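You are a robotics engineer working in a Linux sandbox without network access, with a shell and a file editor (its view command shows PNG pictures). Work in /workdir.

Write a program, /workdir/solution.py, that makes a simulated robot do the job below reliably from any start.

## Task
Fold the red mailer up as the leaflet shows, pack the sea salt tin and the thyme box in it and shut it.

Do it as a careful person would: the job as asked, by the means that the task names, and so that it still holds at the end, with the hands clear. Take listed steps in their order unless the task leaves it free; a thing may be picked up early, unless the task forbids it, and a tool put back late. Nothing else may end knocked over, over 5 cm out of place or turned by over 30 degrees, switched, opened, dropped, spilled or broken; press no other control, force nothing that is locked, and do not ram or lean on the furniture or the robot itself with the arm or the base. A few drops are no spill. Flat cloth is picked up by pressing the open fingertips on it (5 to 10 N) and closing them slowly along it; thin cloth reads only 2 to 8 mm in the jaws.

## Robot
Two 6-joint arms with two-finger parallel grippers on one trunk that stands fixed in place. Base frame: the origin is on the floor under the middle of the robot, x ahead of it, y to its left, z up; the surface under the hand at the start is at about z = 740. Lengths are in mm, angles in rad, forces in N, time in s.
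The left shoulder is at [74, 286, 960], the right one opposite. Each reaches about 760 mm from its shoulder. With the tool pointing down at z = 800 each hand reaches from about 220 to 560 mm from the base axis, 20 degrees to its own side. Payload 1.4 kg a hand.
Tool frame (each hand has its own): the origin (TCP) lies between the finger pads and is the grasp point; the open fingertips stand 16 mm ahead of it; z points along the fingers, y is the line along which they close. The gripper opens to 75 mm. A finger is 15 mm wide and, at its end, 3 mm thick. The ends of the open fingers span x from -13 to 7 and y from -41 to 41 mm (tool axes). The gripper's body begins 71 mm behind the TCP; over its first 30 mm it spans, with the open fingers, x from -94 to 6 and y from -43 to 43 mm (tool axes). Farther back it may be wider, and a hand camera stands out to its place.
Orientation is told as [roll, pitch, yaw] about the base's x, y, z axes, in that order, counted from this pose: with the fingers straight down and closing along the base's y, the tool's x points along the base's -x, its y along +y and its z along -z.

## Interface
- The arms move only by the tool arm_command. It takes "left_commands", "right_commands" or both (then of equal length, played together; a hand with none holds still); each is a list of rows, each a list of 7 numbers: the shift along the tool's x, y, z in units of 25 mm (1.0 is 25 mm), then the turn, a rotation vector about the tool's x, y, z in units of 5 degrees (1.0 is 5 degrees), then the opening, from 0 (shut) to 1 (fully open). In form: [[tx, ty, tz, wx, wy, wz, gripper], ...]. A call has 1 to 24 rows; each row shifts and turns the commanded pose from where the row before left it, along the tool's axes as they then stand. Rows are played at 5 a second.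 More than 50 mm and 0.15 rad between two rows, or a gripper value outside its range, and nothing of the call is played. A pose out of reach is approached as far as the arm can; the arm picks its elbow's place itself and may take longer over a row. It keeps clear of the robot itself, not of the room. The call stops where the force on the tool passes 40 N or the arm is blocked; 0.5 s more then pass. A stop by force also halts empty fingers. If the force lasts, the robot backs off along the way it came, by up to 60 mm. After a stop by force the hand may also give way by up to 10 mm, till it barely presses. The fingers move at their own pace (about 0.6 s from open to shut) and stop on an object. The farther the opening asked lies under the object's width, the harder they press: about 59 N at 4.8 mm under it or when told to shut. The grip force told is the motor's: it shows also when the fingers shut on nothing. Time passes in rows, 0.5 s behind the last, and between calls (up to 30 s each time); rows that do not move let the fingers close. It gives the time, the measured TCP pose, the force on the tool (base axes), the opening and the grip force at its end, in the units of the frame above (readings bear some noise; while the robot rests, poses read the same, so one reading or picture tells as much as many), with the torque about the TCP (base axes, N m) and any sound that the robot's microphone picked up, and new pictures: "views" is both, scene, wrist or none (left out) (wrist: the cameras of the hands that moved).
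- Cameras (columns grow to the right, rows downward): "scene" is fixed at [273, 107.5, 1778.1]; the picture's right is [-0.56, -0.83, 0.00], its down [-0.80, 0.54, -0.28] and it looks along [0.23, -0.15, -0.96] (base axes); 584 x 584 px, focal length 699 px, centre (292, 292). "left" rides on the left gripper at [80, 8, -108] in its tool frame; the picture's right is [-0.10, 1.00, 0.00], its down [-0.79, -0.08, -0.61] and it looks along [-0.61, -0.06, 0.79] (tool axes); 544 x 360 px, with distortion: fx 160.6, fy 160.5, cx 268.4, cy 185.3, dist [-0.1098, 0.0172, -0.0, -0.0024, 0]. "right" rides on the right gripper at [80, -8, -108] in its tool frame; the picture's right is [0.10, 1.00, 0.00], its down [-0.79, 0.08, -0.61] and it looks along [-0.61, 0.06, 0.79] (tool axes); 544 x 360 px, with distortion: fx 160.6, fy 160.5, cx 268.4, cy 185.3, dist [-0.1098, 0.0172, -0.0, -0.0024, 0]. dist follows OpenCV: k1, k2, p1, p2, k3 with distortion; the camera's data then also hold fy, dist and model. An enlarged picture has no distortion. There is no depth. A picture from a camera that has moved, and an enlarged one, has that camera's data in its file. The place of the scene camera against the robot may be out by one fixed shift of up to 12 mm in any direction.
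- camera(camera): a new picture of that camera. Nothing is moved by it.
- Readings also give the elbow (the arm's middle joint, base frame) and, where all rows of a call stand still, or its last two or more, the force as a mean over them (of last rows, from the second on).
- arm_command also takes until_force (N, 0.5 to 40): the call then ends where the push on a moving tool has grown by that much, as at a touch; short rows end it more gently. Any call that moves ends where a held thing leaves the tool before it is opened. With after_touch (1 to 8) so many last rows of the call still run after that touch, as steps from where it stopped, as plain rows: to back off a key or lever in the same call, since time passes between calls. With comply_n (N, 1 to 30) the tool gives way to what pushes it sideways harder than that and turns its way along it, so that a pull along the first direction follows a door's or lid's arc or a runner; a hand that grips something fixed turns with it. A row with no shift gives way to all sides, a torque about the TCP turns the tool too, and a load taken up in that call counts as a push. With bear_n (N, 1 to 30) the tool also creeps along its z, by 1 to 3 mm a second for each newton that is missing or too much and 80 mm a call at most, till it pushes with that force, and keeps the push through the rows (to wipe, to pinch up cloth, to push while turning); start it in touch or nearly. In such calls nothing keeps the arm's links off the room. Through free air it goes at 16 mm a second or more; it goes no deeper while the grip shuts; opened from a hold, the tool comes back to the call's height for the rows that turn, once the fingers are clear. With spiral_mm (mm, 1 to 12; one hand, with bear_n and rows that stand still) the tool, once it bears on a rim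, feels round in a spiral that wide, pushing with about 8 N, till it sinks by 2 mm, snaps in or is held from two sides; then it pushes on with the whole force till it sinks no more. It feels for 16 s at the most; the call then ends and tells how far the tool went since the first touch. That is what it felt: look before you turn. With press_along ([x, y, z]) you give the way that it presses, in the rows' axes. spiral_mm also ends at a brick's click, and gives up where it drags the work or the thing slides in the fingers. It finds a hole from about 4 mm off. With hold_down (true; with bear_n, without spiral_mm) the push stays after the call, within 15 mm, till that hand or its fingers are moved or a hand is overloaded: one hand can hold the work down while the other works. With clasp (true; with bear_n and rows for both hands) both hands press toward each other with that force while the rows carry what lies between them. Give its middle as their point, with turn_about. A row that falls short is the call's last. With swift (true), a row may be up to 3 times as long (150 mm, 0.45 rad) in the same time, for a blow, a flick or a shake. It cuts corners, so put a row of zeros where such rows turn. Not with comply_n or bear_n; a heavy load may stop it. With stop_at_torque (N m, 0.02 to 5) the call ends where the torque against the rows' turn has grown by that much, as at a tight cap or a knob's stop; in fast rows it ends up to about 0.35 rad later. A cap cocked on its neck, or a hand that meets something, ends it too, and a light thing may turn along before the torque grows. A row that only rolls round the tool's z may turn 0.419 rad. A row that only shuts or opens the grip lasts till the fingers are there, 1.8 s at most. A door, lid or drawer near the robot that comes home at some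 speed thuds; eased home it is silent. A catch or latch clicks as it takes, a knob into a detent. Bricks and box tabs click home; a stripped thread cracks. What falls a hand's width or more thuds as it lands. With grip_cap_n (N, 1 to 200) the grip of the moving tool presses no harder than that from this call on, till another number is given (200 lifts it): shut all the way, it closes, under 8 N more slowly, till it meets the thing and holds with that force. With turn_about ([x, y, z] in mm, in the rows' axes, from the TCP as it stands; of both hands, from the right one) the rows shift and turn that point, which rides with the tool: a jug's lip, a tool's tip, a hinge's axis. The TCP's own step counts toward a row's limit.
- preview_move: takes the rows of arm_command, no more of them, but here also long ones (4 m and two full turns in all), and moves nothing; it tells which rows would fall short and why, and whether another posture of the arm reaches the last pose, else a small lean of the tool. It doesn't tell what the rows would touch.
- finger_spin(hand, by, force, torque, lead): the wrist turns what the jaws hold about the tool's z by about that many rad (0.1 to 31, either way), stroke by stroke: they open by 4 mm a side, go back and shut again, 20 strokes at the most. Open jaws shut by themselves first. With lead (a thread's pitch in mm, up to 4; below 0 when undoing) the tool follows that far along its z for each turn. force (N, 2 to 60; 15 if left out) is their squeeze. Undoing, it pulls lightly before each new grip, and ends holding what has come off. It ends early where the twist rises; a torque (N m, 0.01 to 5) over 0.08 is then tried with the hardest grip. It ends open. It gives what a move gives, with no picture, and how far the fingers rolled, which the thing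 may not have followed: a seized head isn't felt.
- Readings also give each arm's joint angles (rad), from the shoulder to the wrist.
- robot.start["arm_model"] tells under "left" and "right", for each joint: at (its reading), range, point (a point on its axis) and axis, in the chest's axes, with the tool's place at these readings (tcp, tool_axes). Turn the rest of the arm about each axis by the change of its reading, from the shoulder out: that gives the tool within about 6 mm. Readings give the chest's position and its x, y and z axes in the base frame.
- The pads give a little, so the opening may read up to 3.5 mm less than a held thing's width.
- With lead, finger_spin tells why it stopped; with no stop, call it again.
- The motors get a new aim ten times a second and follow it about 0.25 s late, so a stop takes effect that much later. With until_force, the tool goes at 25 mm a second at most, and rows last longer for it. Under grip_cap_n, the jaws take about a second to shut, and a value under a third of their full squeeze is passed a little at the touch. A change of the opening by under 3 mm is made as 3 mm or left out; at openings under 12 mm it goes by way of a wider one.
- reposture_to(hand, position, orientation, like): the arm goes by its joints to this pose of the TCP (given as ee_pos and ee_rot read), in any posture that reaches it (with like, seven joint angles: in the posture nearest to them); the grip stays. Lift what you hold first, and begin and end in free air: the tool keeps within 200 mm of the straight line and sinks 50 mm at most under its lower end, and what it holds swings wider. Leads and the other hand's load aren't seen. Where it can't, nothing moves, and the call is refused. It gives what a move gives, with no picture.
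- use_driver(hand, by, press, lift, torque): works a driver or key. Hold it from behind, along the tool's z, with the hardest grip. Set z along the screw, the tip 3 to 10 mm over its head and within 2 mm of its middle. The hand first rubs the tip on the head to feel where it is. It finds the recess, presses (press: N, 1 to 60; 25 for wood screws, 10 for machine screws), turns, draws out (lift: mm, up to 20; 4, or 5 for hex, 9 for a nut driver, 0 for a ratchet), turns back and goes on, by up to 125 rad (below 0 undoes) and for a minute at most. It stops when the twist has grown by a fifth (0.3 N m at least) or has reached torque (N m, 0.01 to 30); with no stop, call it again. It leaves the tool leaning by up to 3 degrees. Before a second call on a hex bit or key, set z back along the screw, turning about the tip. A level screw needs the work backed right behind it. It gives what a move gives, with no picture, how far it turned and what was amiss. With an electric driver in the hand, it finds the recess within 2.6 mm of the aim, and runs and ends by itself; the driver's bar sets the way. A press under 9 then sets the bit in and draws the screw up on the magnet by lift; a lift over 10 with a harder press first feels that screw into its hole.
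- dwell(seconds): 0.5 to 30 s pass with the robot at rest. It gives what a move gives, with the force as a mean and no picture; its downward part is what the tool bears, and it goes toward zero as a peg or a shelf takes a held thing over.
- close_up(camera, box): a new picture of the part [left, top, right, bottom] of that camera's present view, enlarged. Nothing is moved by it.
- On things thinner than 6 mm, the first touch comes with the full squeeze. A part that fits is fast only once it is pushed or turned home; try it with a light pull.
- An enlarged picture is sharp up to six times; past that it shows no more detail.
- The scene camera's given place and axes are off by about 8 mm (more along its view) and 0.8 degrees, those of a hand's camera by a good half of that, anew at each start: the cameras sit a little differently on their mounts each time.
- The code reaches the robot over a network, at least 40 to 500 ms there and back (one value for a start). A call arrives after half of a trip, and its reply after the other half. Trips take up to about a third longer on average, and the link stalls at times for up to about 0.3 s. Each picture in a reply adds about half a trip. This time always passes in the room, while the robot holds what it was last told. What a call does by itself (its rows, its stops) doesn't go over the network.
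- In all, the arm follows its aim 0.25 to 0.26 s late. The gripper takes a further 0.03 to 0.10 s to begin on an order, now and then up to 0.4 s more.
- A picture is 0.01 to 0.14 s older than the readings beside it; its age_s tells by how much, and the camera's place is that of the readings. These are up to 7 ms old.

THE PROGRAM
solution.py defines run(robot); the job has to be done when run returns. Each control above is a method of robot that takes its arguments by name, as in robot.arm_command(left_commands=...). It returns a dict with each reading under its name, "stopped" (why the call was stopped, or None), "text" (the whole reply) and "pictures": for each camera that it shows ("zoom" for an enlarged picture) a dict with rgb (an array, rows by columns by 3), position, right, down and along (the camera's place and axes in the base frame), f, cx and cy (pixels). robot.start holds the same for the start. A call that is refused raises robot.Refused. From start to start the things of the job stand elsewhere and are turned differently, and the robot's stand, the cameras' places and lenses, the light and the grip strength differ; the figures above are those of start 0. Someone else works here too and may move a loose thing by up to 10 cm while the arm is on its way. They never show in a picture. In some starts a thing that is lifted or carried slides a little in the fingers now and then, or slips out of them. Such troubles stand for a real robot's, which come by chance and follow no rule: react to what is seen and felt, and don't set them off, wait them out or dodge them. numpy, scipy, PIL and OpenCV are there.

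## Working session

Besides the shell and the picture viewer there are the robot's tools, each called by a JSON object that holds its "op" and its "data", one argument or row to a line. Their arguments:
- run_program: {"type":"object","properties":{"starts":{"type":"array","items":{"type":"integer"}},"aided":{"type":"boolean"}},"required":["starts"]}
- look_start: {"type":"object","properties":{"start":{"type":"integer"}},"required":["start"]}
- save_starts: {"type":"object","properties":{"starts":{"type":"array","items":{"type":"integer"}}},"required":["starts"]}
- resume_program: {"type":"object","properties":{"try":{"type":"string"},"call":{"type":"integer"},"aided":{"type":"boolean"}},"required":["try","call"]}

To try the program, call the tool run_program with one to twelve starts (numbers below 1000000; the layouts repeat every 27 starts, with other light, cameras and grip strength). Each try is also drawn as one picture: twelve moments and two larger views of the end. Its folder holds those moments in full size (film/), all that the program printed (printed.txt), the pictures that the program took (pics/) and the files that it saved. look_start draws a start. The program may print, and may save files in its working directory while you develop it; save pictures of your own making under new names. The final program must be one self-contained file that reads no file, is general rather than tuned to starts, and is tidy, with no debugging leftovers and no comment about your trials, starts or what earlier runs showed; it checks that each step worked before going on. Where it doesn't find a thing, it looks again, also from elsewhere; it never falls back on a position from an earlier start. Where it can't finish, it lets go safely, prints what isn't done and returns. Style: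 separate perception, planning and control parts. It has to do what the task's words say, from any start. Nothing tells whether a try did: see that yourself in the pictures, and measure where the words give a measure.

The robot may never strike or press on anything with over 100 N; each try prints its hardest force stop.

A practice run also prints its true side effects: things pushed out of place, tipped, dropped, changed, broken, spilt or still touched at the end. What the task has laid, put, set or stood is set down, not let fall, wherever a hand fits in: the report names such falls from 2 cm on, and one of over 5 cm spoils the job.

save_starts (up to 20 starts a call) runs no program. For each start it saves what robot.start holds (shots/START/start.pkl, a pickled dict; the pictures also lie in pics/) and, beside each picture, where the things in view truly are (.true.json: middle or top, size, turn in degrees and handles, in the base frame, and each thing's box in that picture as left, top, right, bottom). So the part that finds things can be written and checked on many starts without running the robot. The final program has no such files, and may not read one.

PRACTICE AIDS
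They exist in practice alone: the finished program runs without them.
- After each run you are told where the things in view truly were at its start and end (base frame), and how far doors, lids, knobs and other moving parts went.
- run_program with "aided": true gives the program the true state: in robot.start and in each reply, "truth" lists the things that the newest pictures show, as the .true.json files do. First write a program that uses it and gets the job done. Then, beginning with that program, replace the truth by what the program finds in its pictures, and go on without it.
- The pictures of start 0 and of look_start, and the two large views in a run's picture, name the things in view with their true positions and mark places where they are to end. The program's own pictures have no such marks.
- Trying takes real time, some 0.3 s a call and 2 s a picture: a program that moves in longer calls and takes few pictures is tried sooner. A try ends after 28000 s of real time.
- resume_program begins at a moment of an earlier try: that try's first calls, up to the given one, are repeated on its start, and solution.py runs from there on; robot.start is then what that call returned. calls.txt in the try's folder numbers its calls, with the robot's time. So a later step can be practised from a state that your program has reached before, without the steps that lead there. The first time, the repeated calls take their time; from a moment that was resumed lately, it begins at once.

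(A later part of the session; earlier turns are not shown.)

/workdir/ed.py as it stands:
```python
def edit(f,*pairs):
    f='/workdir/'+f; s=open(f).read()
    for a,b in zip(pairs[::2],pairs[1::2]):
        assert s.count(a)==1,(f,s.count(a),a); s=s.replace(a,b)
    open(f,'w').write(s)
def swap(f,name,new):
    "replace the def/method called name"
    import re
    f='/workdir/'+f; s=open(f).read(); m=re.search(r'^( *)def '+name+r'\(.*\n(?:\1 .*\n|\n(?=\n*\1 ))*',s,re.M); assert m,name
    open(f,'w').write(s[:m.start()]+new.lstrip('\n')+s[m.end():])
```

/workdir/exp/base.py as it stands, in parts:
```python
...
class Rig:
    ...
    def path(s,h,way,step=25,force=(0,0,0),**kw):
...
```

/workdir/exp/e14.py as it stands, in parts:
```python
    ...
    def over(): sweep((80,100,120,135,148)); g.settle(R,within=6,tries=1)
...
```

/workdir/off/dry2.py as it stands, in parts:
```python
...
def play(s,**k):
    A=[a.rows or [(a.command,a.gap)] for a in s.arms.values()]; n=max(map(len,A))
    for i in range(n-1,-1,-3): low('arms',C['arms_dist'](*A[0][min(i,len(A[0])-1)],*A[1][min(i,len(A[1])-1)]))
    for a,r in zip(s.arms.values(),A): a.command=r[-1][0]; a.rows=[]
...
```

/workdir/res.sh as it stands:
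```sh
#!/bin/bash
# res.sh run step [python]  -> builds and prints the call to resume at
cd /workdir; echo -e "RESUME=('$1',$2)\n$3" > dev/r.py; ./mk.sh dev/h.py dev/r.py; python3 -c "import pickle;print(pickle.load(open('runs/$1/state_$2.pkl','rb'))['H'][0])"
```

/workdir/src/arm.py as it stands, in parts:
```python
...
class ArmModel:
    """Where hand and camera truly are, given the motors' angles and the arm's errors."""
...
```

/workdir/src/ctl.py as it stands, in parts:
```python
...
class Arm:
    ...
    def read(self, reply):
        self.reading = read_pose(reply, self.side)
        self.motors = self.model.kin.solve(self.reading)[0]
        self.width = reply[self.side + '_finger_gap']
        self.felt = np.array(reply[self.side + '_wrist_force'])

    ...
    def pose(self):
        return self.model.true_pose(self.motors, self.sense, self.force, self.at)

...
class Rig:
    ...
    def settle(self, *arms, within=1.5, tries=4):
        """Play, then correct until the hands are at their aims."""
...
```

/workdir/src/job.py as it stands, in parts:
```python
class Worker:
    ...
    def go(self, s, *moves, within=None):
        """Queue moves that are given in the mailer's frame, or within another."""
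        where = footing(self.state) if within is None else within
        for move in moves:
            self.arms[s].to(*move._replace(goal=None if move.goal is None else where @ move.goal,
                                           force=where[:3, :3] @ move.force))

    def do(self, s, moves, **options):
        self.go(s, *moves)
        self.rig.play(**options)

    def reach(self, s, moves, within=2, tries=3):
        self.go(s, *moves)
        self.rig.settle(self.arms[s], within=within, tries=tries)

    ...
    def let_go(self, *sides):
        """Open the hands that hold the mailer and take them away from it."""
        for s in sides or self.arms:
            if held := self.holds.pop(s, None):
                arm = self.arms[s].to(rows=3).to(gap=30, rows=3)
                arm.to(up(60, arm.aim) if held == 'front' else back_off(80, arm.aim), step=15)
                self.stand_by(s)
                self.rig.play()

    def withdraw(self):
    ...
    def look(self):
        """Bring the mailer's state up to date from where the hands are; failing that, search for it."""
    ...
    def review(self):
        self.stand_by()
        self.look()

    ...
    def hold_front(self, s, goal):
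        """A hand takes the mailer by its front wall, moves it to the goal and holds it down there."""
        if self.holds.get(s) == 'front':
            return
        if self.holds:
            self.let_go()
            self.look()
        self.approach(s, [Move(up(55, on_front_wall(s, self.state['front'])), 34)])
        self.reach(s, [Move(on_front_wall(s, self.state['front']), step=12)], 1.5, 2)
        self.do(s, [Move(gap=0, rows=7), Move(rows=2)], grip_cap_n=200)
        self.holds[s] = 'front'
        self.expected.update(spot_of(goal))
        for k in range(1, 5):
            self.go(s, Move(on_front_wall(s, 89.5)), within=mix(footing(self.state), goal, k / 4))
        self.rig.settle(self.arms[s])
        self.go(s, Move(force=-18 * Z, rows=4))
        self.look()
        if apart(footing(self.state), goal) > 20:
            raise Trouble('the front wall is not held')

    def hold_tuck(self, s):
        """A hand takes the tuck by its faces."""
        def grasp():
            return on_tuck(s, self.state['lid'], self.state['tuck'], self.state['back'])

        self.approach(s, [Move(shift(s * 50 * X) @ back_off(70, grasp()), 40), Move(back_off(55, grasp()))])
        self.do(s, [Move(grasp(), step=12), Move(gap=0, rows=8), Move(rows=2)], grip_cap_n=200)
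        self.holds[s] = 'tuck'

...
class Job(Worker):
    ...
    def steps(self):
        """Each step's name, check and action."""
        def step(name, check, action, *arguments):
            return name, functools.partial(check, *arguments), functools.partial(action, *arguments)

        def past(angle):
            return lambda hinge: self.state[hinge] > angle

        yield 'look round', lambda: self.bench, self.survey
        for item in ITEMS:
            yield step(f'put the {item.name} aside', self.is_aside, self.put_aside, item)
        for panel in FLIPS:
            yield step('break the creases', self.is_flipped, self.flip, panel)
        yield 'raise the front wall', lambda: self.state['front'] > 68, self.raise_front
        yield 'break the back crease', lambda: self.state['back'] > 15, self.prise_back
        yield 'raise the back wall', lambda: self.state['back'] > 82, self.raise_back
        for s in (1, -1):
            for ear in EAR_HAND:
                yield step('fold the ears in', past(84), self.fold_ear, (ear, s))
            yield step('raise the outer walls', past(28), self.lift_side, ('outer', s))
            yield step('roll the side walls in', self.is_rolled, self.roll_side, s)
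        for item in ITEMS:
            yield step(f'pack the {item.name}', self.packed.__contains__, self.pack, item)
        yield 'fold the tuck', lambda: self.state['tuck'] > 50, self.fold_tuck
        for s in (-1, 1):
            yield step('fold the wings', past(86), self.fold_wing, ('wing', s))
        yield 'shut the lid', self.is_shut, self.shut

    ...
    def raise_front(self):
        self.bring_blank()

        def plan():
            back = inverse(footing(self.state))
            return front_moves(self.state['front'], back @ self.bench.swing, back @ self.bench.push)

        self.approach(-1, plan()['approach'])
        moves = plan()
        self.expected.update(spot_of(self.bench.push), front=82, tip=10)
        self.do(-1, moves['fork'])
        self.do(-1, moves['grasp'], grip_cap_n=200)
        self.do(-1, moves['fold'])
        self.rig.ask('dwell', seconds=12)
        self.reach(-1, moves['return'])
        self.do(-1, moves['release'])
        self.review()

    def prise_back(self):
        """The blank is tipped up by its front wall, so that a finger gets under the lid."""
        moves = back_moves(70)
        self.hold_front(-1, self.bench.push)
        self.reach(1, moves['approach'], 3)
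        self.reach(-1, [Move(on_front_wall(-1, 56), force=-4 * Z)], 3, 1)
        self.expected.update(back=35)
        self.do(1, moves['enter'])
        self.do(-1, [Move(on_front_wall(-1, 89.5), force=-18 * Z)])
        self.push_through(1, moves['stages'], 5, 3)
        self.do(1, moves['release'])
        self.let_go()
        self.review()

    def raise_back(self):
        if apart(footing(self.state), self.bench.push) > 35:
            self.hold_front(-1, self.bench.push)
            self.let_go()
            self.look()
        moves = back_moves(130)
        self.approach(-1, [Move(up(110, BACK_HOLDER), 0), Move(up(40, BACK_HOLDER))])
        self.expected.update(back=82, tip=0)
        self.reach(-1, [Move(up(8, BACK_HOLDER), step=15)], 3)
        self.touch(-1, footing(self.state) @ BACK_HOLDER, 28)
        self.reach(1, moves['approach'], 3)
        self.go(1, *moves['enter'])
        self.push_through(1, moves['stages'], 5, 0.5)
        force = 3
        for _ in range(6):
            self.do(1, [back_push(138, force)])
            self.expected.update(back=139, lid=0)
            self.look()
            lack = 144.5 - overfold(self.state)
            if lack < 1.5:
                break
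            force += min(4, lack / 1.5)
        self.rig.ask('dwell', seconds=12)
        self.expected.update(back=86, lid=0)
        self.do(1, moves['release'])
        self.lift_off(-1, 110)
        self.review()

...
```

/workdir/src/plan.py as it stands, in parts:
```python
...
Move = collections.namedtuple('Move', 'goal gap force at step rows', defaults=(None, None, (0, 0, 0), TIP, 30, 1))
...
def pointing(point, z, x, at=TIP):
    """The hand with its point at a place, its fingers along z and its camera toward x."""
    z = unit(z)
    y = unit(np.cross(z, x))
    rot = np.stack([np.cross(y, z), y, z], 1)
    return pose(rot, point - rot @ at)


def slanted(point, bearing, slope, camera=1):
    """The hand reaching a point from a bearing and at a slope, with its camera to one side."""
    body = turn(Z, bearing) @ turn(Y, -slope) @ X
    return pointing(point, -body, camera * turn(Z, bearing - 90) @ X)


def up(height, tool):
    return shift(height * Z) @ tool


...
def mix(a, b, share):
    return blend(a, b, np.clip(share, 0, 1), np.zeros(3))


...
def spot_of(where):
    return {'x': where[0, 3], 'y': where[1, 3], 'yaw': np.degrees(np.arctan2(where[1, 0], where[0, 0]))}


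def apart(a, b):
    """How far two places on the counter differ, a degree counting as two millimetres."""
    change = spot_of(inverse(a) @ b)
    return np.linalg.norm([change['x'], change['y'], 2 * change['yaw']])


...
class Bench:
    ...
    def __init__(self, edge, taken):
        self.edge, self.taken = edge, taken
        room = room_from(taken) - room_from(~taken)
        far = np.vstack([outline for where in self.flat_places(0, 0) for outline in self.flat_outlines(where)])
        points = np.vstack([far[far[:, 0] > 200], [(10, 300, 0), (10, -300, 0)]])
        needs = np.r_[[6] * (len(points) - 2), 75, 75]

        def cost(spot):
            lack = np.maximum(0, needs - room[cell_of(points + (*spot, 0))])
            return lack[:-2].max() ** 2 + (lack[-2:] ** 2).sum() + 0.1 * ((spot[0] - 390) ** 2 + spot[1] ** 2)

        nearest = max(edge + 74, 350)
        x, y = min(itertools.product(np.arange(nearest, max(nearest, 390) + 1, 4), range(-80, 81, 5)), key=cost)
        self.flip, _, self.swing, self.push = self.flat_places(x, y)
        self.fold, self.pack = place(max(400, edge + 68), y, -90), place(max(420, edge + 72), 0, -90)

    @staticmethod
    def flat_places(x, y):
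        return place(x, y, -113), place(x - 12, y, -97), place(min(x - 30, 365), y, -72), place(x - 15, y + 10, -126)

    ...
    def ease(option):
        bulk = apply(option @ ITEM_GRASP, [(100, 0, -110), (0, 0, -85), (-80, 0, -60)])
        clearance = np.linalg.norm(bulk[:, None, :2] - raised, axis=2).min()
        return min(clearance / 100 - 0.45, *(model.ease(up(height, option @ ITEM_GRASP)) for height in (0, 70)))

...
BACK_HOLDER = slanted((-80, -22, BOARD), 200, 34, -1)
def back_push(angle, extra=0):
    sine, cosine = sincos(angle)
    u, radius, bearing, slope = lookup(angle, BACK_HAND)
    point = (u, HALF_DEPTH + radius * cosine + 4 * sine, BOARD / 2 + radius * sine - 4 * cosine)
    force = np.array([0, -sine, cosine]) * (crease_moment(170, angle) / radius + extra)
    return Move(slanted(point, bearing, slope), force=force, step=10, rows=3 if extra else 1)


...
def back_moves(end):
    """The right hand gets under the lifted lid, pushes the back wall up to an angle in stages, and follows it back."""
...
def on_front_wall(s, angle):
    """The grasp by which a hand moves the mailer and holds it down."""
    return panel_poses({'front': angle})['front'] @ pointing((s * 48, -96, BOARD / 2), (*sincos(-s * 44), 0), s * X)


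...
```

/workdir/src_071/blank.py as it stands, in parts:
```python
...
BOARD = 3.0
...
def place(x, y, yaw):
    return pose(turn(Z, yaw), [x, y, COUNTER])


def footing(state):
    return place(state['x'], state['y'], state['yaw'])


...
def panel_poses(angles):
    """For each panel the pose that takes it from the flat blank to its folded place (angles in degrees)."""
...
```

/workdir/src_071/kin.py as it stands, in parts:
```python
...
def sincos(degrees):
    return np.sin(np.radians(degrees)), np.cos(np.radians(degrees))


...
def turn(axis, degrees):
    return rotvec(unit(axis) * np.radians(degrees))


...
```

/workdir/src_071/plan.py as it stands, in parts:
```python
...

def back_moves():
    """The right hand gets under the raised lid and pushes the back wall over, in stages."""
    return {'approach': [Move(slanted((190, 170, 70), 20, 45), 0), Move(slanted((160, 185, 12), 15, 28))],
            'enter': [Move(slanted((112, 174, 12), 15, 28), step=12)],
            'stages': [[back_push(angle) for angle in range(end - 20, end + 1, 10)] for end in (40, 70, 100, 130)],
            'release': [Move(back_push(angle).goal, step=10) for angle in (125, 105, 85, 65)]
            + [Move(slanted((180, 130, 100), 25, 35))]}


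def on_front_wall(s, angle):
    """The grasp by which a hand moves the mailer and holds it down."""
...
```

```bash
cd /workdir && sed -n 372,380p src/job.py && cat > /tmp/t1.py <<'EOF'
import pickle
for _f in 'kin blank arm see see2 plan'.split(): exec(compile(open(f'/workdir/src/{_f}.py').read(),_f,'exec'))
st=pickle.load(open('/workdir/shots/9/start.pkl','rb'))
L,R=ArmModel('left',st),ArmModel('right',st)
m=back_moves(70)
for x in (375,411):
  for y in (-50,10,70):
    for yaw in (-126,-118,-110,-102):
        W=place(x,y,yaw)
        print(x,y,yaw,'L',[int(100*L.ease(W@on_front_wall(-1,a))) for a in (90,75,62,56)],'R',[int(100*R.ease(W@mv.goal)) for mv in m['approach']+m['enter']+[s[-1] for s in m['stages']]])
EOF
python3 /tmp/t1.py; grep -h "LOOK.*review\|LOOK raise_front" runs/071*/log.txt | grep raise_front | cut -c1-200
```

```text
    def prise_back(self):
        """The blank is tipped up by its front wall, so that a finger gets under the lid."""
        moves = back_moves(70)
        self.hold_front(-1, self.bench.push)
        self.reach(1, moves['approach'], 3)
        self.reach(-1, [Move(on_front_wall(-1, 56), force=-4 * Z)], 3, 1)
        self.expected.update(back=35)
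        self.do(1, moves['enter'])
        self.do(-1, [Move(on_front_wall(-1, 89.5), force=-18 * Z)])
375 -50 -126 L [33, 31, 30, 30] R [50, 46, 46, 30, 18]
375 -50 -118 L [50, 50, 50, 50] R [50, 47, 45, 31, -16]
375 -50 -110 L [50, 50, 50, 41] R [29, 32, 46, 5, -64]
375 -50 -102 L [50, 50, 45, 36] R [-19, -18, -3, -39, -71]
375 10 -126 L [15, 8, 3, 1] R [50, 46, 50, 32, 32]
375 10 -118 L [35, 33, 32, 31] R [50, 45, 47, 30, 10]
375 10 -110 L [50, 50, 42, 31] R [49, 45, 45, 30, -50]
375 10 -102 L [50, 50, 32, 22] R [14, -1, 45, -16, -62]
375 70 -126 L [-4, -16, -29, -35] R [50, 50, 50, 40, 31]
375 70 -118 L [13, 6, -1, -4] R [50, 47, 50, 34, 31]
375 70 -110 L [33, 31, 29, 28] R [50, 45, 48, 30, -30]
375 70 -102 L [50, 50, 26, 15] R [31, 45, 45, 18, -48]
411 -50 -126 L [27, 25, 23, 23] R [50, 45, 46, 30, 4]
411 -50 -118 L [49, 49, 49, 49] R [46, 46, 45, 31, -53]
411 -50 -110 L [50, 50, 50, 50] R [11, -3, 39, -22, -64]
411 -50 -102 L [50, 50, 50, 48] R [-28, -47, -31, -52, -72]
411 10 -126 L [10, 3, -1, -4] R [50, 47, 50, 33, 32]
411 10 -118 L [30, 28, 26, 25] R [50, 45, 47, 30, -15]
411 10 -110 L [50, 50, 50, 46] R [34, 45, 45, 26, -51]
411 10 -102 L [50, 50, 46, 36] R [-16, -29, -17, -39, -69]
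411 70 -126 L [-6, -18, -30, -36] R [50, 50, 50, 40, 31]
411 70 -118 L [10, 3, -3, -6] R [50, 48, 50, 33, 19]
411 70 -110 L [30, 27, 25, 24] R [50, 45, 47, 30, -33]
411 70 -102 L [50, 50, 41, 30] R [-10, -16, -9, -28, -74]
[141 220] LOOK raise_front:7 s268/270 l144/176 r208/221 @401,2,-110 t1 e0.5,-0.1,0.5 T0
[154 256] LOOK raise_front:16 s227/276 l226/276 r212/221 @368,26,-127 t16 e0.0,-2.6,-0.3 T16 ft=83(82) Lfe=-10(-10) Rfe=-11(-10)
[124 180] LOOK raise_front:7 s266/270 l151/178 r206/214 @390,-9,-117 t0 e1.1,0.2,-0.3 T0
[137 214] LOOK raise_front:16 s222/222 l263/280 r220/225 @369,23,-130 t17 e0.5,-1.9,-0.4 T17 ft=82(82) Lfe=-12(-11) Rfe=-12(-11)
[173 274] LOOK raise_front:7 s250/267 l160/181 r206/217 @384,1,-113 t0 e0.6,0.5,0.3 T0
[186 310] LOOK raise_front:16 s342/362 l264/279 r218/219 @367,18,-128 t17 e0.7,-2.1,-0.3 T16 ft=82(82) Lfe=-12(-12) Rfe=-12(-12)
[240 383] LOOK raise_front:7 s251/254 l158/183 r205/222 @392,-51,-112 t0 e0.6,0.6,-0.5 T0 Li=25(20)
[253 420] LOOK raise_front:16 s343/361 l217/279 r216/223 @371,-35,-127 t19 e-0.1,-2.5,0.2 T18 ft=82(83) Lfe=-11(-11) Rfe=-11(-11)
[169 336] LOOK raise_front:7 s260/263 l143/171 r206/219 @384,-57,-114 t0 e1.0,-1.1,0.8 T0
[182 377] LOOK raise_front:16 s357/359 l280/299 r227/236 @367,-31,-126 t12 e1.2,-2.6,0.6 T11 ft=82(82) Lfe=-11(-11) Rfe=-11(-11)
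[208 370] LOOK raise_front:7 s252/255 l147/182 r205/214 @375,-55,-110 t0 e-0.2,0.3,0.1 T0
[221 408] LOOK raise_front:16 s336/341 l213/265 r225/234 @377,-32,-126 t19 e-0.8,-2.0,-0.0 T18 ft=82(82) Lfe=-14(-13) Rfe=-14(-13)
[188 340] LOOK raise_front:7 s262/266 l171/177 r211/218 @389,14,-114 t0 e-0.3,1.1,-0.2 T0
[201 378] LOOK raise_front:16 s355/359 l226/289 r221/228 @369,28,-127 t17 e-0.2,-1.5,0.8 T16 ft=82(83) Lfe=-12(-11) Rfe=-12(-11)
[119 184] LOOK raise_front:7 s267/268 l174/186 r211/224 @387,2,-113 t0 e0.7,1.4,0.6 T0
[132 218] LOOK raise_front:16 s348/361 l241/283 r222/232 @367,23,-127 t18 e0.2,-1.8,0.2 T17 ft=82(82) Lfe=-12(-12) Rfe=-12(-12)
[136 230] LOOK raise_front:7 s259/262 l153/188 r214/222 @390,-14,-107 t0 e1.3,-0.5,0.4 T0
[149 266] LOOK raise_front:16 s348/359 l224/293 r223/226 @367,14,-128 t18 e0.9,-3.0,0.2 T17 ft=80(80) Lfe=-12(-12) Rfe=-12(-12)
[144 230] LOOK raise_front:7 s257/263 l151/184 r200/214 @387,-9,-117 t0 e0.2,-0.5,0.6 T0
[157 266] LOOK raise_front:16 s351/353 l206/271 r226/232 @365,17,-128 t19 e0.6,-3.4,0.7 T18 ft=82(82) bk=19(18) Lfe=-12(-11) Rfe=-12(-11)
```

```bash
cd /workdir && cat > /tmp/e2.py <<'EOF'
import sys; sys.path.insert(0,'/workdir')
from ed import *
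edit('src/plan.py', """        self.flip, _, self.swing, self.push = self.flat_places(x, y)
""", """        self.flip, _, self.swing, self.push = self.flat_places(x, y)
        self.prise = self.push @ pose(turn(Z, 5 + y / 12))
""")
edit('src/job.py', """        self.hold_front(-1, self.bench.push)
        self.reach(1, moves['approach'], 3)
""", """        self.hold_front(-1, self.bench.prise)
        self.reach(1, moves['approach'], 3)
""", """        self.do(1, moves['release'])
        self.let_go()
        self.review()

    def raise_back""", """        self.do(1, moves['release'])
        self.move_by_front(-1, self.bench.push)
        self.let_go()
        self.review()

    def raise_back""",
"back @ self.bench.swing, back @ self.bench.push)", "back @ self.bench.swing, back @ self.bench.prise)",
"self.expected.update(spot_of(self.bench.push), front=82, tip=10)", "self.expected.update(spot_of(self.bench.prise), front=82)",
"""        self.expected.update(spot_of(goal))
        for k in range(1, 5):
            self.go(s, Move(on_front_wall(s, 89.5)), within=mix(footing(self.state), goal, k / 4))
        self.rig.settle(self.arms[s])
        self.go(s, Move(force=-18""", """        self.move_by_front(s, goal)
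        self.go(s, Move(force=-18""",
"""    def hold_tuck(self, s):""", """    def move_by_front(self, s, goal):
        self.expected.update(spot_of(goal))
        for k in range(1, 5):
            self.go(s, Move(on_front_wall(s, 89.5)), within=mix(footing(self.state), goal, k / 4))
        self.rig.settle(self.arms[s])

    def hold_tuck(self, s):""")
EOF
python3 /tmp/e2.py && python3 off/dry2.py "[9]" "[(250,700,0),(190,650,-60),(352,800,0),(250,700,60)]" 9 | grep -E "prise|raise_"; ./res.sh 071_start2 5 "STOP=9;PROBE=(7,)"
```

```text
9 250 0 6 raise_front tab=6l@raise369 body=3l:front_earL@raise371 fing=-1l:front@raise371
9 250 0 7 prise_back tab=-2r@prise379
9 250 0 8 raise_back tab=-3l@touch41 body=1l:wingL@lift_45 fing=-1l:wingL@lift_45
9 190 -60 6 raise_front tab=6l@raise369 fing=-1l:front@raise371
9 190 -60 7 prise_back tab=-2r@prise379
9 190 -60 8 raise_back tab=-3l@touch41 body=1l:wingL@lift_45 fing=-1l:wingL@lift_45
9 352 0 6 raise_front tab=6l@raise369 body=-0l:front@raise371 fing=-1l:front@raise371
9 352 0 7 prise_back tab=-2r@prise379
9 352 0 8 raise_back tab=-3l@touch41 body=1l:wingL@lift_45 fing=-1l:wingL@lift_45
9 250 60 6 raise_front tab=6l@raise369 body=-1l:front_earL@raise371 fing=-1l:front@raise371
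9 250 60 7 prise_back tab=-2r@prise379 lean=-3l@let_g58
9 250 60 8 raise_back tab=-3l@touch41 body=1l:wingL@lift_45 fing=-1l:wingL@lift_45
103
```

{"op": "resume_program", "data": {
  "try": "071_start2",
  "call": 103,
  "aided": true
}}

```text
start 2: the program ran to its end; ended at 696 s after 303 calls; force stops 0; side effects: none; picture: runs/077_start2/film.png
truly, at the start (base frame, mm): red mailer middle [312.0, -124.0, 741.0], turned -118.0 degrees; sea salt tin middle [503.0, 97.0, 749.0], turned -165.0 degrees; red mailer inside top [316.0, -126.0, 743.0], turned -118.0 degrees; thyme box middle [262.0, -390.0, 749.0], turned 76.0 degrees; bamboo tray middle [399.0, 430.0, 750.0], turned -90.0 degrees; red mailer right inner wall middle [223.0, -287.0, 741.0], turned to 0.0 degrees (shut 90.0, open 0.0); red mailer right wall top middle [239.0, -258.0, 741.0], turned to 0.0 degrees (shut 90.0, open 0.0); red mailer right outer wall middle [255.0, -229.0, 741.0], turned to -0.0 degrees (shut 90.0, open 0.0); red mailer right back ear middle [332.0, -258.0, 741.0], turned to 0.0 degrees (shut 90.0, open 0.0); red mailer right front ear middle [189.0, -180.0, 741.0], turned to -0.0 degrees (shut 90.0, open 0.0); red mailer right lid wing middle [409.0, -290.0, 741.0], turned to 0.0 degrees (shut 90.0, open 0.0); red mailer back wall middle [385.0, -164.0, 741.0], turned to -0.0 degrees (shut 90.0, open 0.0); red mailer front wall middle [240.0, -84.0, 741.0], turned to 0.0 degrees (shut 90.0, open 0.0); red mailer lid middle [457.0, -202.0, 741.0], turned to -0.0 degrees (shut 90.0, open 0.0); red mailer tuck flap middle [525.0, -239.0, 741.0], turned to -0.0 degrees (shut 90.0, open 0.0); red mailer left back ear middle [435.0, -68.0,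 741.0], turned to 0.0 degrees (shut 90.0, open 0.0)
truly, at the end (base frame, mm): red mailer middle [383.0, -38.0, 742.0], turned -126.0 degrees; sea salt tin middle [535.0, 199.0, 749.0], turned 167.0 degrees; red mailer inside top [386.0, -41.0, 743.0], turned -126.0 degrees; thyme box middle [262.0, -390.0, 749.0], turned 76.0 degrees; red mailer right lid wing middle [457.0, -216.0, 742.0], turned to 0.9 degrees (shut 90.0, open 0.0); red mailer left front ear middle [400.0, 82.0, 770.0], turned to -8.2 degrees (shut 90.0, open 0.0); red mailer left inner wall middle [492.0, 110.0, 752.0], turned to 20.7 degrees (shut 90.0, open 0.0); red mailer right back ear middle [385.0, -174.0, 742.0], turned to 0.9 degrees (shut 90.0, open 0.0); red mailer left wall top middle [473.0, 85.0, 742.0], turned to 0.1 degrees (shut 90.0, open 0.0); red mailer left outer wall middle [453.0, 58.0, 742.0], turned to 0.0 degrees (shut 90.0, open 0.0); red mailer right inner wall middle [274.0, -187.0, 753.0], turned to 21.6 degrees (shut 90.0, open 0.0); red mailer right wall top middle [293.0, -162.0, 742.0], turned to -0.1 degrees (shut 90.0, open 0.0); red mailer right outer wall middle [313.0, -134.0, 742.0], turned to 0.1 degrees (shut 90.0, open 0.0); red mailer lid middle [516.0, -135.0, 742.0], turned to 0.1 degrees (shut 90.0, open 0.0); red mailer tuck flap middle [578.0, -181.0, 742.0], turned to 0.0 degrees (shut 90.0, open 0.0); red mailer back wall middle [450.0, -87.0, 741.0], turned to 0.0 degrees (shut 90.0, open 0.0)
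truly, parts that move: red mailer right inner wall turns from 90 (shut) to 0 (open) degrees: 0 at the start, 0 to 21.7 on the way, 21.6 at the end; red mailer right wall top turns from 90 (shut) to 0 (open) degrees: 0 at the start, -0.1 to 0 on the way, -0.1 at the end; red mailer right outer wall turns from 90 (shut) to 0 (open) degrees: -0 at the start, -0.2 to 1 on the way, 0.1 at the end; red mailer right back ear turns from 90 (shut) to 0 (open) degrees: 0 at the start, 0 to 1 on the way, 0.9 at the end; red mailer right front ear turns from 90 (shut) to 0 (open) degrees: -0 at the start, -23.1 to -0 on the way, -8.2 at the end; red mailer right lid wing turns from 90 (shut) to 0 (open) degrees: 0 at the start, 0 to 0.9 on the way, 0.9 at the end; red mailer back wall turns from 90 (shut) to 0 (open) degrees: -0 at the start, -0.2 to 2.7 on the way, 0 at the end; red mailer front wall turns from 90 (shut) to 0 (open) degrees: 0 at the start, 0 to 146.4 on the way, 87.3 at the end
7#2 | 7#3 | 7#4 | 7#5 | FAILED 7 it does not hold n=406
```

```bash
cd /workdir && awk '/STEP 7/{f=1} f' runs/077_start2/log.txt | head -48 | cut -c1-190; ls runs/077_start2/pics | sed -n 1,200p | grep png | tr '\n' ' ' | cut -c1-900
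```

```text
[137 276] STEP 7 break the back crease
[138 285]    hold_front:7 l m1,-2,0 g35 F3,-8,1
[139 285] P ft83 Li21 Ri22 Lfe-10 Rfe-10  
[142 285] LOOK hold_front:7 s184/216 l116/139 r224/236 @374,-42,-125 t0 e0.3,-0.3,0.7 T0
[143 291]    hold_front:8 l m0,0,0 g35 F-1,1,3
[144 291] P  
[145 296]    hold_front:9 l m1,1,-1 g2 F-1,-2,5
[146 296] P  
[147 298]    hold_front:11 l m-1,2,0 g2 F4,-9,1
[148 298] P ft89 @-4,2,-1 
[149 300]    hold_front:11 l m-1,2,0 g2 F2,-2,2
[150 300] P @-4,1,-1 
[151 302]    hold_front:11 l m0,0,-1 g2 F1,1,3
[152 302] P @-4,0,-1 
[153 305]    hold_front:13 l m0,2,0 g2 F-1,4,18
[154 305] P @-4,0,-1 
[157 305] LOOK hold_front:13 s270/273 l113/113 r205/215 @376,-39,-125 t0 e0.9,-0.7,0.4 T0 ft=89(89) Li=29(21)
[158 312]    prise_back:4 r m1,-1,-2 g0 F0,-8,4
[159 312] P  
[160 315]    prise_back:5 l m0,0,0 g2 F-1,5,0
[161 315] P ft55 Lfe-8 Rfe-8  
[162 317]    prise_back:7 r m0,-3,0 g0 F0,9,-6
[163 317] P  
[164 320]    prise_back:8 l m0,3,0 g2 F0,-3,17
[165 320] P ft89  
[166 324]    prise_back:9 r m-1,-4,4 g0 F0,-9,3
[167 324] P  
[168 326]    prise_back:9 r m-2,-1,3 g0 F-1,-6,3
[169 326] P  
[170 329]    prise_back:9 r m-1,-6,4 g0 F3,-10,3
[171 329] P  
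[172 331]    prise_back:9 r m1,-3,0 g0 F1,-9,2
[173 331] P  
[174 335]    prise_back:9
[175 335] P  
[176 339]    prise_back:10 r m-4,4,2 g0 F-1,-1,-4
[177 339] P  
[178 342]    prise_back:11 l m0,1,0 g2 F2,-8,2
[179 342] P  
[180 349]    prise_back:12 l m61,25,-11 g12 F-4,8,-1
[181 349] P ft87  
[182 352]    prise_back:12 l m-1,-1,-1 g0 F5,-8,-2
[183 352] P  
[184 355]    prise_back:13 l m-1,-1,-1 g0 F6,-7,-1 r m-5,-1,3 g0 F0,0,-4
[185 355] P  
[188 355] LOOK prise_back:13 s278/283 l291/304 r216/230 @377,-39,-126 t-0 e0.0,-1.2,0.3 T0 bk=-2(-0) Li=21(21)
[188 355] ## 7#2
[189 364]    hold_front:7 l m-1,0,0 g32 F3,-10,0
129_zoom.png 133_zoom.png 134_zoom.png 135_zoom.png 144_zoom.png 145_zoom.png 146_zoom.png 151_zoom.png 152_zoom.png 153_zoom.png 166_zoom.png 167_zoom.png 168_zoom.png 170_zoom.png 171_zoom.png 172_zoom.png 173_zoom.png 176_zoom.png 178_zoom.png 180_zoom.png 182_zoom.png 184_zoom.png 186_zoom.png 187_zoom.png 188_zoom.png 190_zoom.png 192_zoom.png 194_zoom.png 196_zoom.png 198_zoom.png 201_zoom.png 203_zoom.png 205_zoom.png 207_zoom.png 209_zoom.png 211_zoom.png 214_zoom.png 216_zoom.png 218_zoom.png 220_zoom.png 221_zoom.png 222_zoom.png 223_zoom.png 226_zoom.png 227_zoom.png 228_zoom.png 229_zoom.png 231_zoom.png 233_zoom.png 235_zoom.png 237_zoom.png 239_zoom.png 241_zoom.png 242_zoom.png 243_zoom.png 245_zoom.png 247_zoom.png 249_zoom.png 251_zoom.png 253_zoom.png 255_zoom.png 257_zoom.png 260_zoom.png 262_zoom.png 264_zoom.png 266_zoom.png 268_zoom.png 270_zoom.png 273_zoom.png 275
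```

```bash
cd /workdir && python3 - <<'EOF'
import sys; sys.path.insert(0,'/workdir')
from ed import *
edit('src/job.py', "Move(on_front_wall(-1, 56), force=-4 * Z)], 3, 1)", "Move(up(70, on_front_wall(-1, 54)), step=10)], 3, 1)",
"""        self.do(-1, [Move(on_front_wall(-1, 89.5), force=-18 * Z)])""", """        self.do(-1, [Move(on_front_wall(-1, 89.5), step=10), Move(force=-18 * Z, rows=4)])""")
EOF
./res.sh 077_start2 7 "STOP=9;PROBE=(7,);Job.complete.__defaults__=(1,)"; head -5 runs/077_start2/calls.txt; grep -n "" runs/077_start2/calls.txt | sed -n 134,140p | cut -c1-120
```

```text
137
1 2.0 s arm_command
2 2.6 s camera
3 3.4 s camera
4 4.0 s camera
5 9.6 s arm_command
134:134 275.8 s arm_command
135:135 276.4 s close_up
136:136 277.0 s close_up
137:137 277.7 s close_up
138:138 285.4 s arm_command
139:139 285.9 s close_up
140:140 286.6 s close_up
```

{"op": "resume_program", "data": {
  "try": "077_start2",
  "call": 137,
  "aided": true
}}

```text
start 2: the program ran to its end; ended at 384 s after 68 calls; force stops 0; side effects: none; picture: runs/078_start2/film.png
truly, at the start (base frame, mm): red mailer middle [312.0, -124.0, 741.0], turned -118.0 degrees; sea salt tin middle [503.0, 97.0, 749.0], turned -165.0 degrees; red mailer inside top [316.0, -126.0, 743.0], turned -118.0 degrees; thyme box middle [262.0, -390.0, 749.0], turned 76.0 degrees; bamboo tray middle [399.0, 430.0, 750.0], turned -90.0 degrees; red mailer right inner wall middle [223.0, -287.0, 741.0], turned to 0.0 degrees (shut 90.0, open 0.0); red mailer right wall top middle [239.0, -258.0, 741.0], turned to 0.0 degrees (shut 90.0, open 0.0); red mailer right outer wall middle [255.0, -229.0, 741.0], turned to -0.0 degrees (shut 90.0, open 0.0); red mailer right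 back ear middle [332.0, -258.0, 741.0], turned to 0.0 degrees (shut 90.0, open 0.0); red mailer right front ear middle [189.0, -180.0, 741.0], turned to -0.0 degrees (shut 90.0, open 0.0); red mailer right lid wing middle [409.0, -290.0, 741.0], turned to 0.0 degrees (shut 90.0, open 0.0); red mailer back wall middle [385.0, -164.0, 741.0], turned to -0.0 degrees (shut 90.0, open 0.0); red mailer front wall middle [240.0, -84.0, 741.0], turned to 0.0 degrees (shut 90.0, open 0.0); red mailer lid middle [457.0, -202.0, 741.0], turned to -0.0 degrees (shut 90.0, open 0.0); red mailer tuck flap middle [525.0, -239.0, 741.0], turned to -0.0 degrees (shut 90.0, open 0.0); red mailer left back ear middle [435.0, -68.0, 741.0], turned to 0.0 degrees (shut 90.0, open 0.0)
truly, at the end (base frame, mm): red mailer middle [382.0, -40.0, 742.0], turned -126.0 degrees; sea salt tin middle [535.0, 199.0, 749.0], turned 167.0 degrees; red mailer inside top [386.0, -43.0, 743.0], turned -126.0 degrees; thyme box middle [262.0, -390.0, 749.0], turned 76.0 degrees; red mailer right lid wing middle [457.0, -218.0, 742.0], turned to 1.0 degrees (shut 90.0, open 0.0); red mailer left front ear middle [399.0, 81.0, 770.0], turned to -10.3 degrees (shut 90.0, open 0.0); red mailer left inner wall middle [490.0, 108.0, 753.0], turned to 20.8 degrees (shut 90.0, open 0.0); red mailer right back ear middle [385.0, -176.0, 742.0], turned to 1.0 degrees (shut 90.0, open 0.0); red mailer left wall top middle [472.0, 83.0, 742.0], turned to 0.1 degrees (shut 90.0, open 0.0); red mailer left outer wall middle [452.0, 56.0, 742.0], turned to 0.7 degrees (shut 90.0, open 0.0); red mailer right inner wall middle [274.0, -189.0, 752.0], turned to 21.6 degrees (shut 90.0, open 0.0); red mailer right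 wall top middle [293.0, -164.0, 742.0], turned to -0.1 degrees (shut 90.0, open 0.0); red mailer right outer wall middle [313.0, -137.0, 742.0], turned to -0.0 degrees (shut 90.0, open 0.0); red mailer lid middle [516.0, -137.0, 742.0], turned to 0.0 degrees (shut 90.0, open 0.0); red mailer back wall middle [450.0, -89.0, 742.0], turned to -0.0 degrees (shut 90.0, open 0.0); red mailer tuck flap middle [578.0, -183.0, 742.0], turned to 0.4 degrees (shut 90.0, open 0.0)
truly, parts that move: red mailer right inner wall turns from 90 (shut) to 0 (open) degrees: 0 at the start, 0 to 21.7 on the way, 21.6 at the end; red mailer right wall top turns from 90 (shut) to 0 (open) degrees: 0 at the start, -0.1 to 0 on the way, -0.1 at the end; red mailer right outer wall turns from 90 (shut) to 0 (open) degrees: -0 at the start, -0.2 to 2.4 on the way, -0 at the end; red mailer right back ear turns from 90 (shut) to 0 (open) degrees: 0 at the start, 0 to 1 on the way, 1 at the end; red mailer right front ear turns from 90 (shut) to 0 (open) degrees: -0 at the start, -23.1 to -0 on the way, -10.3 at the end; red mailer right lid wing turns from 90 (shut) to 0 (open) degrees: 0 at the start, 0 to 5.6 on the way, 1 at the end; red mailer back wall turns from 90 (shut) to 0 (open) degrees: -0 at the start, -0.3 to 2.7 on the way, -0 at the end; red mailer front wall turns from 90 (shut) to 0 (open) degrees: 0 at the start, 0 to 146.4 on the way, 87.3 at the end
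FAILED 7 it does not hold n=205
```

```bash
cd /workdir && grep -A1 "prise_back" runs/078_start2/log.txt | cut -c1-150 | head -24; cat off/pc.py
```

```text
[163 316]    prise_back:4 r m1,0,-1 g0 F0,-7,4
[164 316] P  
[165 319]    prise_back:5 l m-1,-5,-6 g2 F-1,7,-2
[166 319] P ft53 @-2,-4,-0 T3
[167 321]    prise_back:5 l m0,0,-1 g2 F0,7,-3
[168 321] P  T2
[169 324]    prise_back:7 r m0,-1,-1 g0 F1,7,-5
[170 324] P  T2
[171 328]    prise_back:8 l m-2,9,-2 g2 F1,-5,16
[172 328] P ft93 Rw2 @-5,8,-0 T5
[173 332]    prise_back:9 r m1,-2,1 g0 F1,-7,2
[174 332] P ft112 Lo5 Ro2 Rw6 @-5,5,1 T25
[175 334]    prise_back:9 r m-1,-2,1 g0 F3,-9,3
[176 334] P ft126 bk3 @-4,-3,1 T39
[177 339]    prise_back:9
[178 339] P @-4,-3,1 T39
[179 344]    prise_back:10 r m1,2,1 g0 F0,-1,-4
[180 344] P ft88 bk-0 Lo0 Rw1 @-4,10,1 
[181 346]    prise_back:11 l m-3,1,-1 g2 F2,-10,1
[182 346] P @-3,4,-1 
[183 348]    prise_back:11 l m-2,2,-1 g2 F1,-5,1
[184 348] P  
[185 350]    prise_back:11 l m0,2,0 g2 F-4,9,-3
[186 350] P  
"pc.py run size cols call..."
import sys; exec(open('/workdir/off/lib.py').read())
d=rundir(sys.argv[1]); calls=[int(x.split()[0]) for x in open(d+'/calls.txt') if 'close_up' in x or 'camera' in x]; files=sorted(glob.glob(d+'/pics/*.png'),key=lambda f:int(f.split('/')[-1].split('_')[0])); F=dict(zip(calls[::-1],files[::-1]))
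ims=[]
for c in sys.argv[4:]:
    im=cv2.imread(F[int(c)]); cv2.putText(im,c,(3,30),0,1,(0,255,255),2); ims.append(im)
sheet(ims,int(sys.argv[3]),int(sys.argv[2]))
```

```bash
cd /workdir; cat > /tmp/t1.py <<'EOF'
import pickle
for _f in 'kin blank arm see see2 plan'.split(): exec(compile(open(f'/workdir/src/{_f}.py').read(),_f,'exec'))
st=pickle.load(open('/workdir/shots/9/start.pkl','rb'))
L,R=ArmModel('left',st),ArmModel('right',st)
m=back_moves(130)
def ofw(a,lean,s=-1): return panel_poses({'front': a})['front'] @ pointing((s * 48, -96, BOARD / 2), (*sincos(-s * lean), 0), s * X)
for x in (375,411):
  for y in (-50,10,30,70):
    for yaw in (-129,-126,-123,-120):
        W=place(x,y,yaw)
        print(x,y,yaw,'L',[[int(100*L.ease(W@up(h,ofw(a,l)))) for a,h in ((90,0),(54,60))] for l in (44,30)],int(100*L.ease(W@BACK_HOLDER)),'R',[int(100*R.ease(W@back_push(a).goal)) for a in range(50,141,15)])
EOF
python3 /tmp/t1.py
```

```text
375 -50 -129 L [[25, 19], [41, 39]] 50 R [29, 34, 38, 50, 50, 50, 50]
375 -50 -126 L [[33, 30], [47, 48]] 50 R [30, 24, 26, 40, 50, 50, 50]
375 -50 -123 L [[41, 40], [50, 50]] 50 R [31, 11, 14, 29, 47, 50, 50]
375 -50 -120 L [[49, 50], [50, 50]] 50 R [22, -2, 2, 18, 38, 50, 50]
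375 10 -129 L [[8, -11], [26, 18]] 50 R [28, 30, 40, 50, 50, 50, 50]
375 10 -126 L [[15, 0], [32, 27]] 50 R [28, 31, 41, 50, 50, 50, 50]
375 10 -123 L [[22, 12], [39, 37]] 50 R [27, 32, 40, 46, 50, 50, 50]
375 10 -120 L [[30, 23], [46, 42]] 50 R [28, 30, 25, 34, 45, 50, 50]
375 30 -129 L [[1, -23], [20, 9]] 50 R [30, 30, 39, 50, 50, 50, 50]
375 30 -126 L [[8, -11], [27, 19]] 50 R [28, 30, 40, 50, 50, 50, 50]
375 30 -123 L [[15, 0], [33, 28]] 50 R [28, 30, 41, 50, 50, 50, 50]
375 30 -120 L [[23, 12], [40, 38]] 50 R [27, 31, 33, 38, 47, 50, 50]
375 70 -129 L [[-10, -48], [9, -11]] 45 R [35, 32, 40, 50, 50, 50, 50]
375 70 -126 L [[-4, -37], [15, 0]] 50 R [32, 31, 39, 50, 50, 50, 50]
375 70 -123 L [[2, -26], [22, 9]] 50 R [30, 30, 39, 50, 50, 50, 50]
375 70 -120 L [[8, -13], [28, 19]] 50 R [29, 30, 40, 47, 48, 46, 49]
411 -50 -129 L [[20, 12], [35, 33]] 50 R [28, 29, 25, 36, 48, 50, 50]
411 -50 -126 L [[27, 23], [42, 41]] 50 R [29, 12, 11, 23, 38, 49, 50]
411 -50 -123 L [[35, 33], [49, 49]] 50 R [27, -4, -2, 11, 27, 42, 50]
411 -50 -120 L [[43, 43], [50, 50]] 50 R [7, -23, -19, -2, 16, 34, 45]
411 10 -129 L [[4, -16], [21, 12]] 44 R [28, 30, 40, 50, 50, 50, 50]
411 10 -126 L [[10, -4], [28, 22]] 50 R [28, 31, 39, 41, 46, 49, 50]
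411 10 -123 L [[18, 6], [34, 31]] 50 R [27, 32, 22, 26, 34, 40, 46]
411 10 -120 L [[25, 18], [41, 39]] 50 R [28, 12, 3, 10, 18, 29, 39]
411 30 -129 L [[-1, -27], [16, 4]] 38 R [30, 30, 39, 50, 50, 50, 50]
411 30 -126 L [[5, -15], [22, 14]] 50 R [28, 30, 40, 47, 48, 47, 50]
411 30 -123 L [[11, -4], [29, 23]] 50 R [28, 31, 31, 31, 34, 37, 43]
411 30 -120 L [[19, 7], [36, 32]] 50 R [27, 24, 11, 14, 14, 22, 34]
411 70 -129 L [[-12, -49], [6, -13]] 26 R [34, 32, 40, 50, 50, 49, 47]
411 70 -126 L [[-6, -38], [12, -3]] 39 R [32, 30, 39, 50, 49, 30, 31]
411 70 -123 L [[0, -27], [18, 5]] 50 R [30, 30, 39, 40, 22, -2, 0]
411 70 -120 L [[6, -15], [24, 15]] 50 R [28, 30, 28, 19, -7, -10, -6]
```

```bash
cd /workdir && cat > /tmp/e3.py <<'EOF'
import sys; sys.path.insert(0,'/workdir')
from ed import *
edit('src/plan.py', """        self.prise = self.push @ pose(turn(Z, 5 + y / 12))
""", "", """        return place(x, y, -113), place(x - 12, y, -97), place(min(x - 30, 365), y, -72), place(x - 15, y + 10, -126)""",
"""        return (place(x, y, -113), place(x - 12, y, -97), place(min(x - 30, 365), y, -72),
                place(x - 15, y + 10, y / 12 - 124))""")
swap('src/plan.py','back_moves','''def back_moves():
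    """The left hand lifts the blank by its front wall; the right gets under the lid and pushes the back wall over."""
    return {'approach': [Move(slanted((190, 170, 70), 20, 45), 0), Move(slanted((160, 185, 12), 15, 28))],
            'lift': [Move(up(60, on_front_wall(-1, 54)), step=10)],
            'enter': [Move(slanted((105, 172, 12), 15, 28), step=12)],
            'lower': [Move(on_front_wall(-1, 82), step=10)],
            'stages': [[back_push(angle) for angle in range(end - 20, end + 1, 10)] for end in (40, 70, 100, 130)],
            'release': [Move(back_push(angle).goal, step=10) for angle in (125, 105, 85, 65)]
            + [Move(slanted((180, 130, 100), 25, 35))]}
''')
swap('src/job.py','prise_back','')
swap('src/job.py','move_by_front','')
edit('src/job.py', "        self.move_by_front(s, goal)\n", """        self.expected.update(spot_of(goal))
        for k in range(1, 5):
            self.go(s, Move(on_front_wall(s, 89.5)), within=mix(footing(self.state), goal, k / 4))
        self.rig.settle(self.arms[s])
""", "back @ self.bench.prise)", "back @ self.bench.push)", "spot_of(self.bench.prise)", "spot_of(self.bench.push)",
"""        yield 'break the back crease', lambda: self.state['back'] > 15, self.prise_back
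""", "",
"""        if apart(footing(self.state), self.bench.push) > 35:
            self.hold_front(-1, self.bench.push)
            self.let_go()
            self.look()
        moves = back_moves(130)
""", """        moves, flat = back_moves(), self.state['back'] < 25
        if flat or apart(footing(self.state), self.bench.push) > 35:
            self.hold_front(-1, self.bench.push)
        self.reach(1, moves['approach'], 3)
        if flat:
            self.reach(-1, moves['lift'], 5, 1)
            self.do(1, moves['enter'])
            self.reach(-1, moves['lower'])
        self.let_go()
        self.look()
""", """        self.reach(1, moves['approach'], 3)
        self.go(1, *moves['enter'])
""", """        self.rig.play()
""")
s=open('/workdir/src/job.py').read().replace('\n\n\n    def','\n\n    def'); open('/workdir/src/job.py','w').write(s)
EOF
python3 /tmp/e3.py && sed -n '/def raise_back/,/force = 3/p' src/job.py && python3 off/dry2.py "[9]" "[(250,700,0),(190,650,-60),(352,800,0),(250,700,60)]" 9 | grep -E "raise_"; ./res.sh 077_start2 7 "STOP=8;PROBE=(7,);Job.complete.__defaults__=(1,)"
```

```text
    def raise_back(self):
        moves, flat = back_moves(), self.state['back'] < 25
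        if flat or apart(footing(self.state), self.bench.push) > 35:
            self.hold_front(-1, self.bench.push)
        self.reach(1, moves['approach'], 3)
        if flat:
            self.reach(-1, moves['lift'], 5, 1)
            self.do(1, moves['enter'])
            self.reach(-1, moves['lower'])
        self.let_go()
        self.look()
        self.approach(-1, [Move(up(110, BACK_HOLDER), 0), Move(up(40, BACK_HOLDER))])
        self.expected.update(back=82, tip=0)
        self.reach(-1, [Move(up(8, BACK_HOLDER), step=15)], 3)
        self.touch(-1, footing(self.state) @ BACK_HOLDER, 28)
        self.rig.play()
        self.push_through(1, moves['stages'], 5, 0.5)
        force = 3
9 250 0 6 raise_front tab=6l@raise365 body=6l:front_earL@raise367 fing=-1l:front@raise367
9 250 0 7 raise_back tab=-3l@touch41 body=1l:wingL@lift_45 fing=-1l:wingL@lift_45
9 190 -60 6 raise_front tab=6l@raise365 fing=-1l:front@raise367
9 190 -60 7 raise_back tab=-3l@touch41 body=1l:wingL@lift_45 fing=-1l:wingL@lift_45
9 352 0 6 raise_front tab=6l@raise365 body=-1l:front@raise367 fing=-1l:front@raise367
9 352 0 7 raise_back tab=-3l@touch41 lean=-2l@raise377 body=1l:wingL@lift_45 fing=-1l:wingL@lift_45
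9 250 60 6 raise_front tab=6l@raise365 body=3l:front_earL@raise367 fing=-1l:front@raise367
9 250 60 7 raise_back tab=-3l@touch41 lean=-5l@raise377 body=1l:wingL@lift_45 fing=-1l:wingL@lift_45
137
```

{"op": "resume_program", "data": {
  "try": "077_start2",
  "call": 137,
  "aided": true
}}

```text
start 2: the program ran to its end; ended at 461 s after 114 calls; force stops 0; side effects: none; picture: runs/079_start2/film.png
truly, at the start (base frame, mm): red mailer middle [312.0, -124.0, 741.0], turned -118.0 degrees; sea salt tin middle [503.0, 97.0, 749.0], turned -165.0 degrees; red mailer inside top [316.0, -126.0, 743.0], turned -118.0 degrees; thyme box middle [262.0, -390.0, 749.0], turned 76.0 degrees; bamboo tray middle [399.0, 430.0, 750.0], turned -90.0 degrees; red mailer right inner wall middle [223.0, -287.0, 741.0], turned to 0.0 degrees (shut 90.0, open 0.0); red mailer right wall top middle [239.0, -258.0, 741.0], turned to 0.0 degrees (shut 90.0, open 0.0); red mailer right outer wall middle [255.0, -229.0, 741.0], turned to -0.0 degrees (shut 90.0, open 0.0); red mailer right back ear middle [332.0, -258.0, 741.0], turned to 0.0 degrees (shut 90.0, open 0.0); red mailer right front ear middle [189.0, -180.0, 741.0], turned to -0.0 degrees (shut 90.0, open 0.0); red mailer right lid wing middle [409.0, -290.0, 741.0], turned to 0.0 degrees (shut 90.0, open 0.0); red mailer back wall middle [385.0, -164.0, 741.0], turned to -0.0 degrees (shut 90.0, open 0.0); red mailer front wall middle [240.0, -84.0, 741.0], turned to 0.0 degrees (shut 90.0, open 0.0); red mailer lid middle [457.0, -202.0, 741.0], turned to -0.0 degrees (shut 90.0, open 0.0); red mailer tuck flap middle [525.0, -239.0, 741.0], turned to -0.0 degrees (shut 90.0, open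 0.0); red mailer left back ear middle [435.0, -68.0, 741.0], turned to 0.0 degrees (shut 90.0, open 0.0)
truly, at the end (base frame, mm): red mailer middle [386.0, -35.0, 742.0], turned -127.0 degrees; sea salt tin middle [535.0, 199.0, 749.0], turned 167.0 degrees; red mailer inside top [389.0, -37.0, 744.0], turned -127.0 degrees; thyme box middle [262.0, -390.0, 749.0], turned 76.0 degrees; red mailer right lid wing middle [459.0, -211.0, 753.0], turned to 31.4 degrees (shut 90.0, open 0.0); red mailer left front ear middle [405.0, 86.0, 772.0], turned to -10.4 degrees (shut 90.0, open 0.0); red mailer right back ear middle [386.0, -170.0, 742.0], turned to 0.7 degrees (shut 90.0, open 0.0); red mailer left inner wall middle [497.0, 112.0, 753.0], turned to 19.3 degrees (shut 90.0, open 0.0); red mailer left wall top middle [478.0, 87.0, 743.0], turned to -0.2 degrees (shut 90.0, open 0.0); red mailer left outer wall middle [458.0, 60.0, 742.0], turned to 0.4 degrees (shut 90.0, open 0.0); red mailer right inner wall middle [275.0, -181.0, 753.0], turned to 21.0 degrees (shut 90.0, open 0.0); red mailer right wall top middle [293.0, -156.0, 743.0], turned to -0.6 degrees (shut 90.0, open 0.0); red mailer lid middle [517.0, -134.0, 742.0], turned to -0.5 degrees (shut 90.0, open 0.0); red mailer right outer wall middle [314.0, -129.0, 742.0], turned to 0.4 degrees (shut 90.0, open 0.0); red mailer tuck flap middle [579.0, -181.0, 742.0], turned to 0.3 degrees (shut 90.0, open 0.0); red mailer back wall middle [452.0, -85.0, 742.0], turned to 1.1 degrees (shut 90.0, open 0.0)
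truly, parts that move: red mailer right inner wall turns from 90 (shut) to 0 (open) degrees: 0 at the start, 0 to 21.7 on the way, 21 at the end; red mailer right wall top turns from 90 (shut) to 0 (open) degrees: 0 at the start, -0.6 to 0 on the way, -0.6 at the end; red mailer right outer wall turns from 90 (shut) to 0 (open) degrees: -0 at the start, -0 to 0.7 on the way, 0.4 at the end; red mailer right back ear turns from 90 (shut) to 0 (open) degrees: 0 at the start, 0 to 1 on the way, 0.7 at the end; red mailer right front ear turns from 90 (shut) to 0 (open) degrees: -0 at the start, -10.3 to -0 on the way, -10.3 at the end; red mailer right lid wing turns from 90 (shut) to 0 (open) degrees: 0 at the start, 0 to 37.5 on the way, 31.4 at the end; red mailer back wall turns from 90 (shut) to 0 (open) degrees: -0 at the start, -0 to 16.6 on the way, 1.1 at the end; red mailer front wall turns from 90 (shut) to 0 (open) degrees: 0 at the start, 0 to 89.4 on the way, 87.2 at the end
FAILED 7 it does not hold n=251
```

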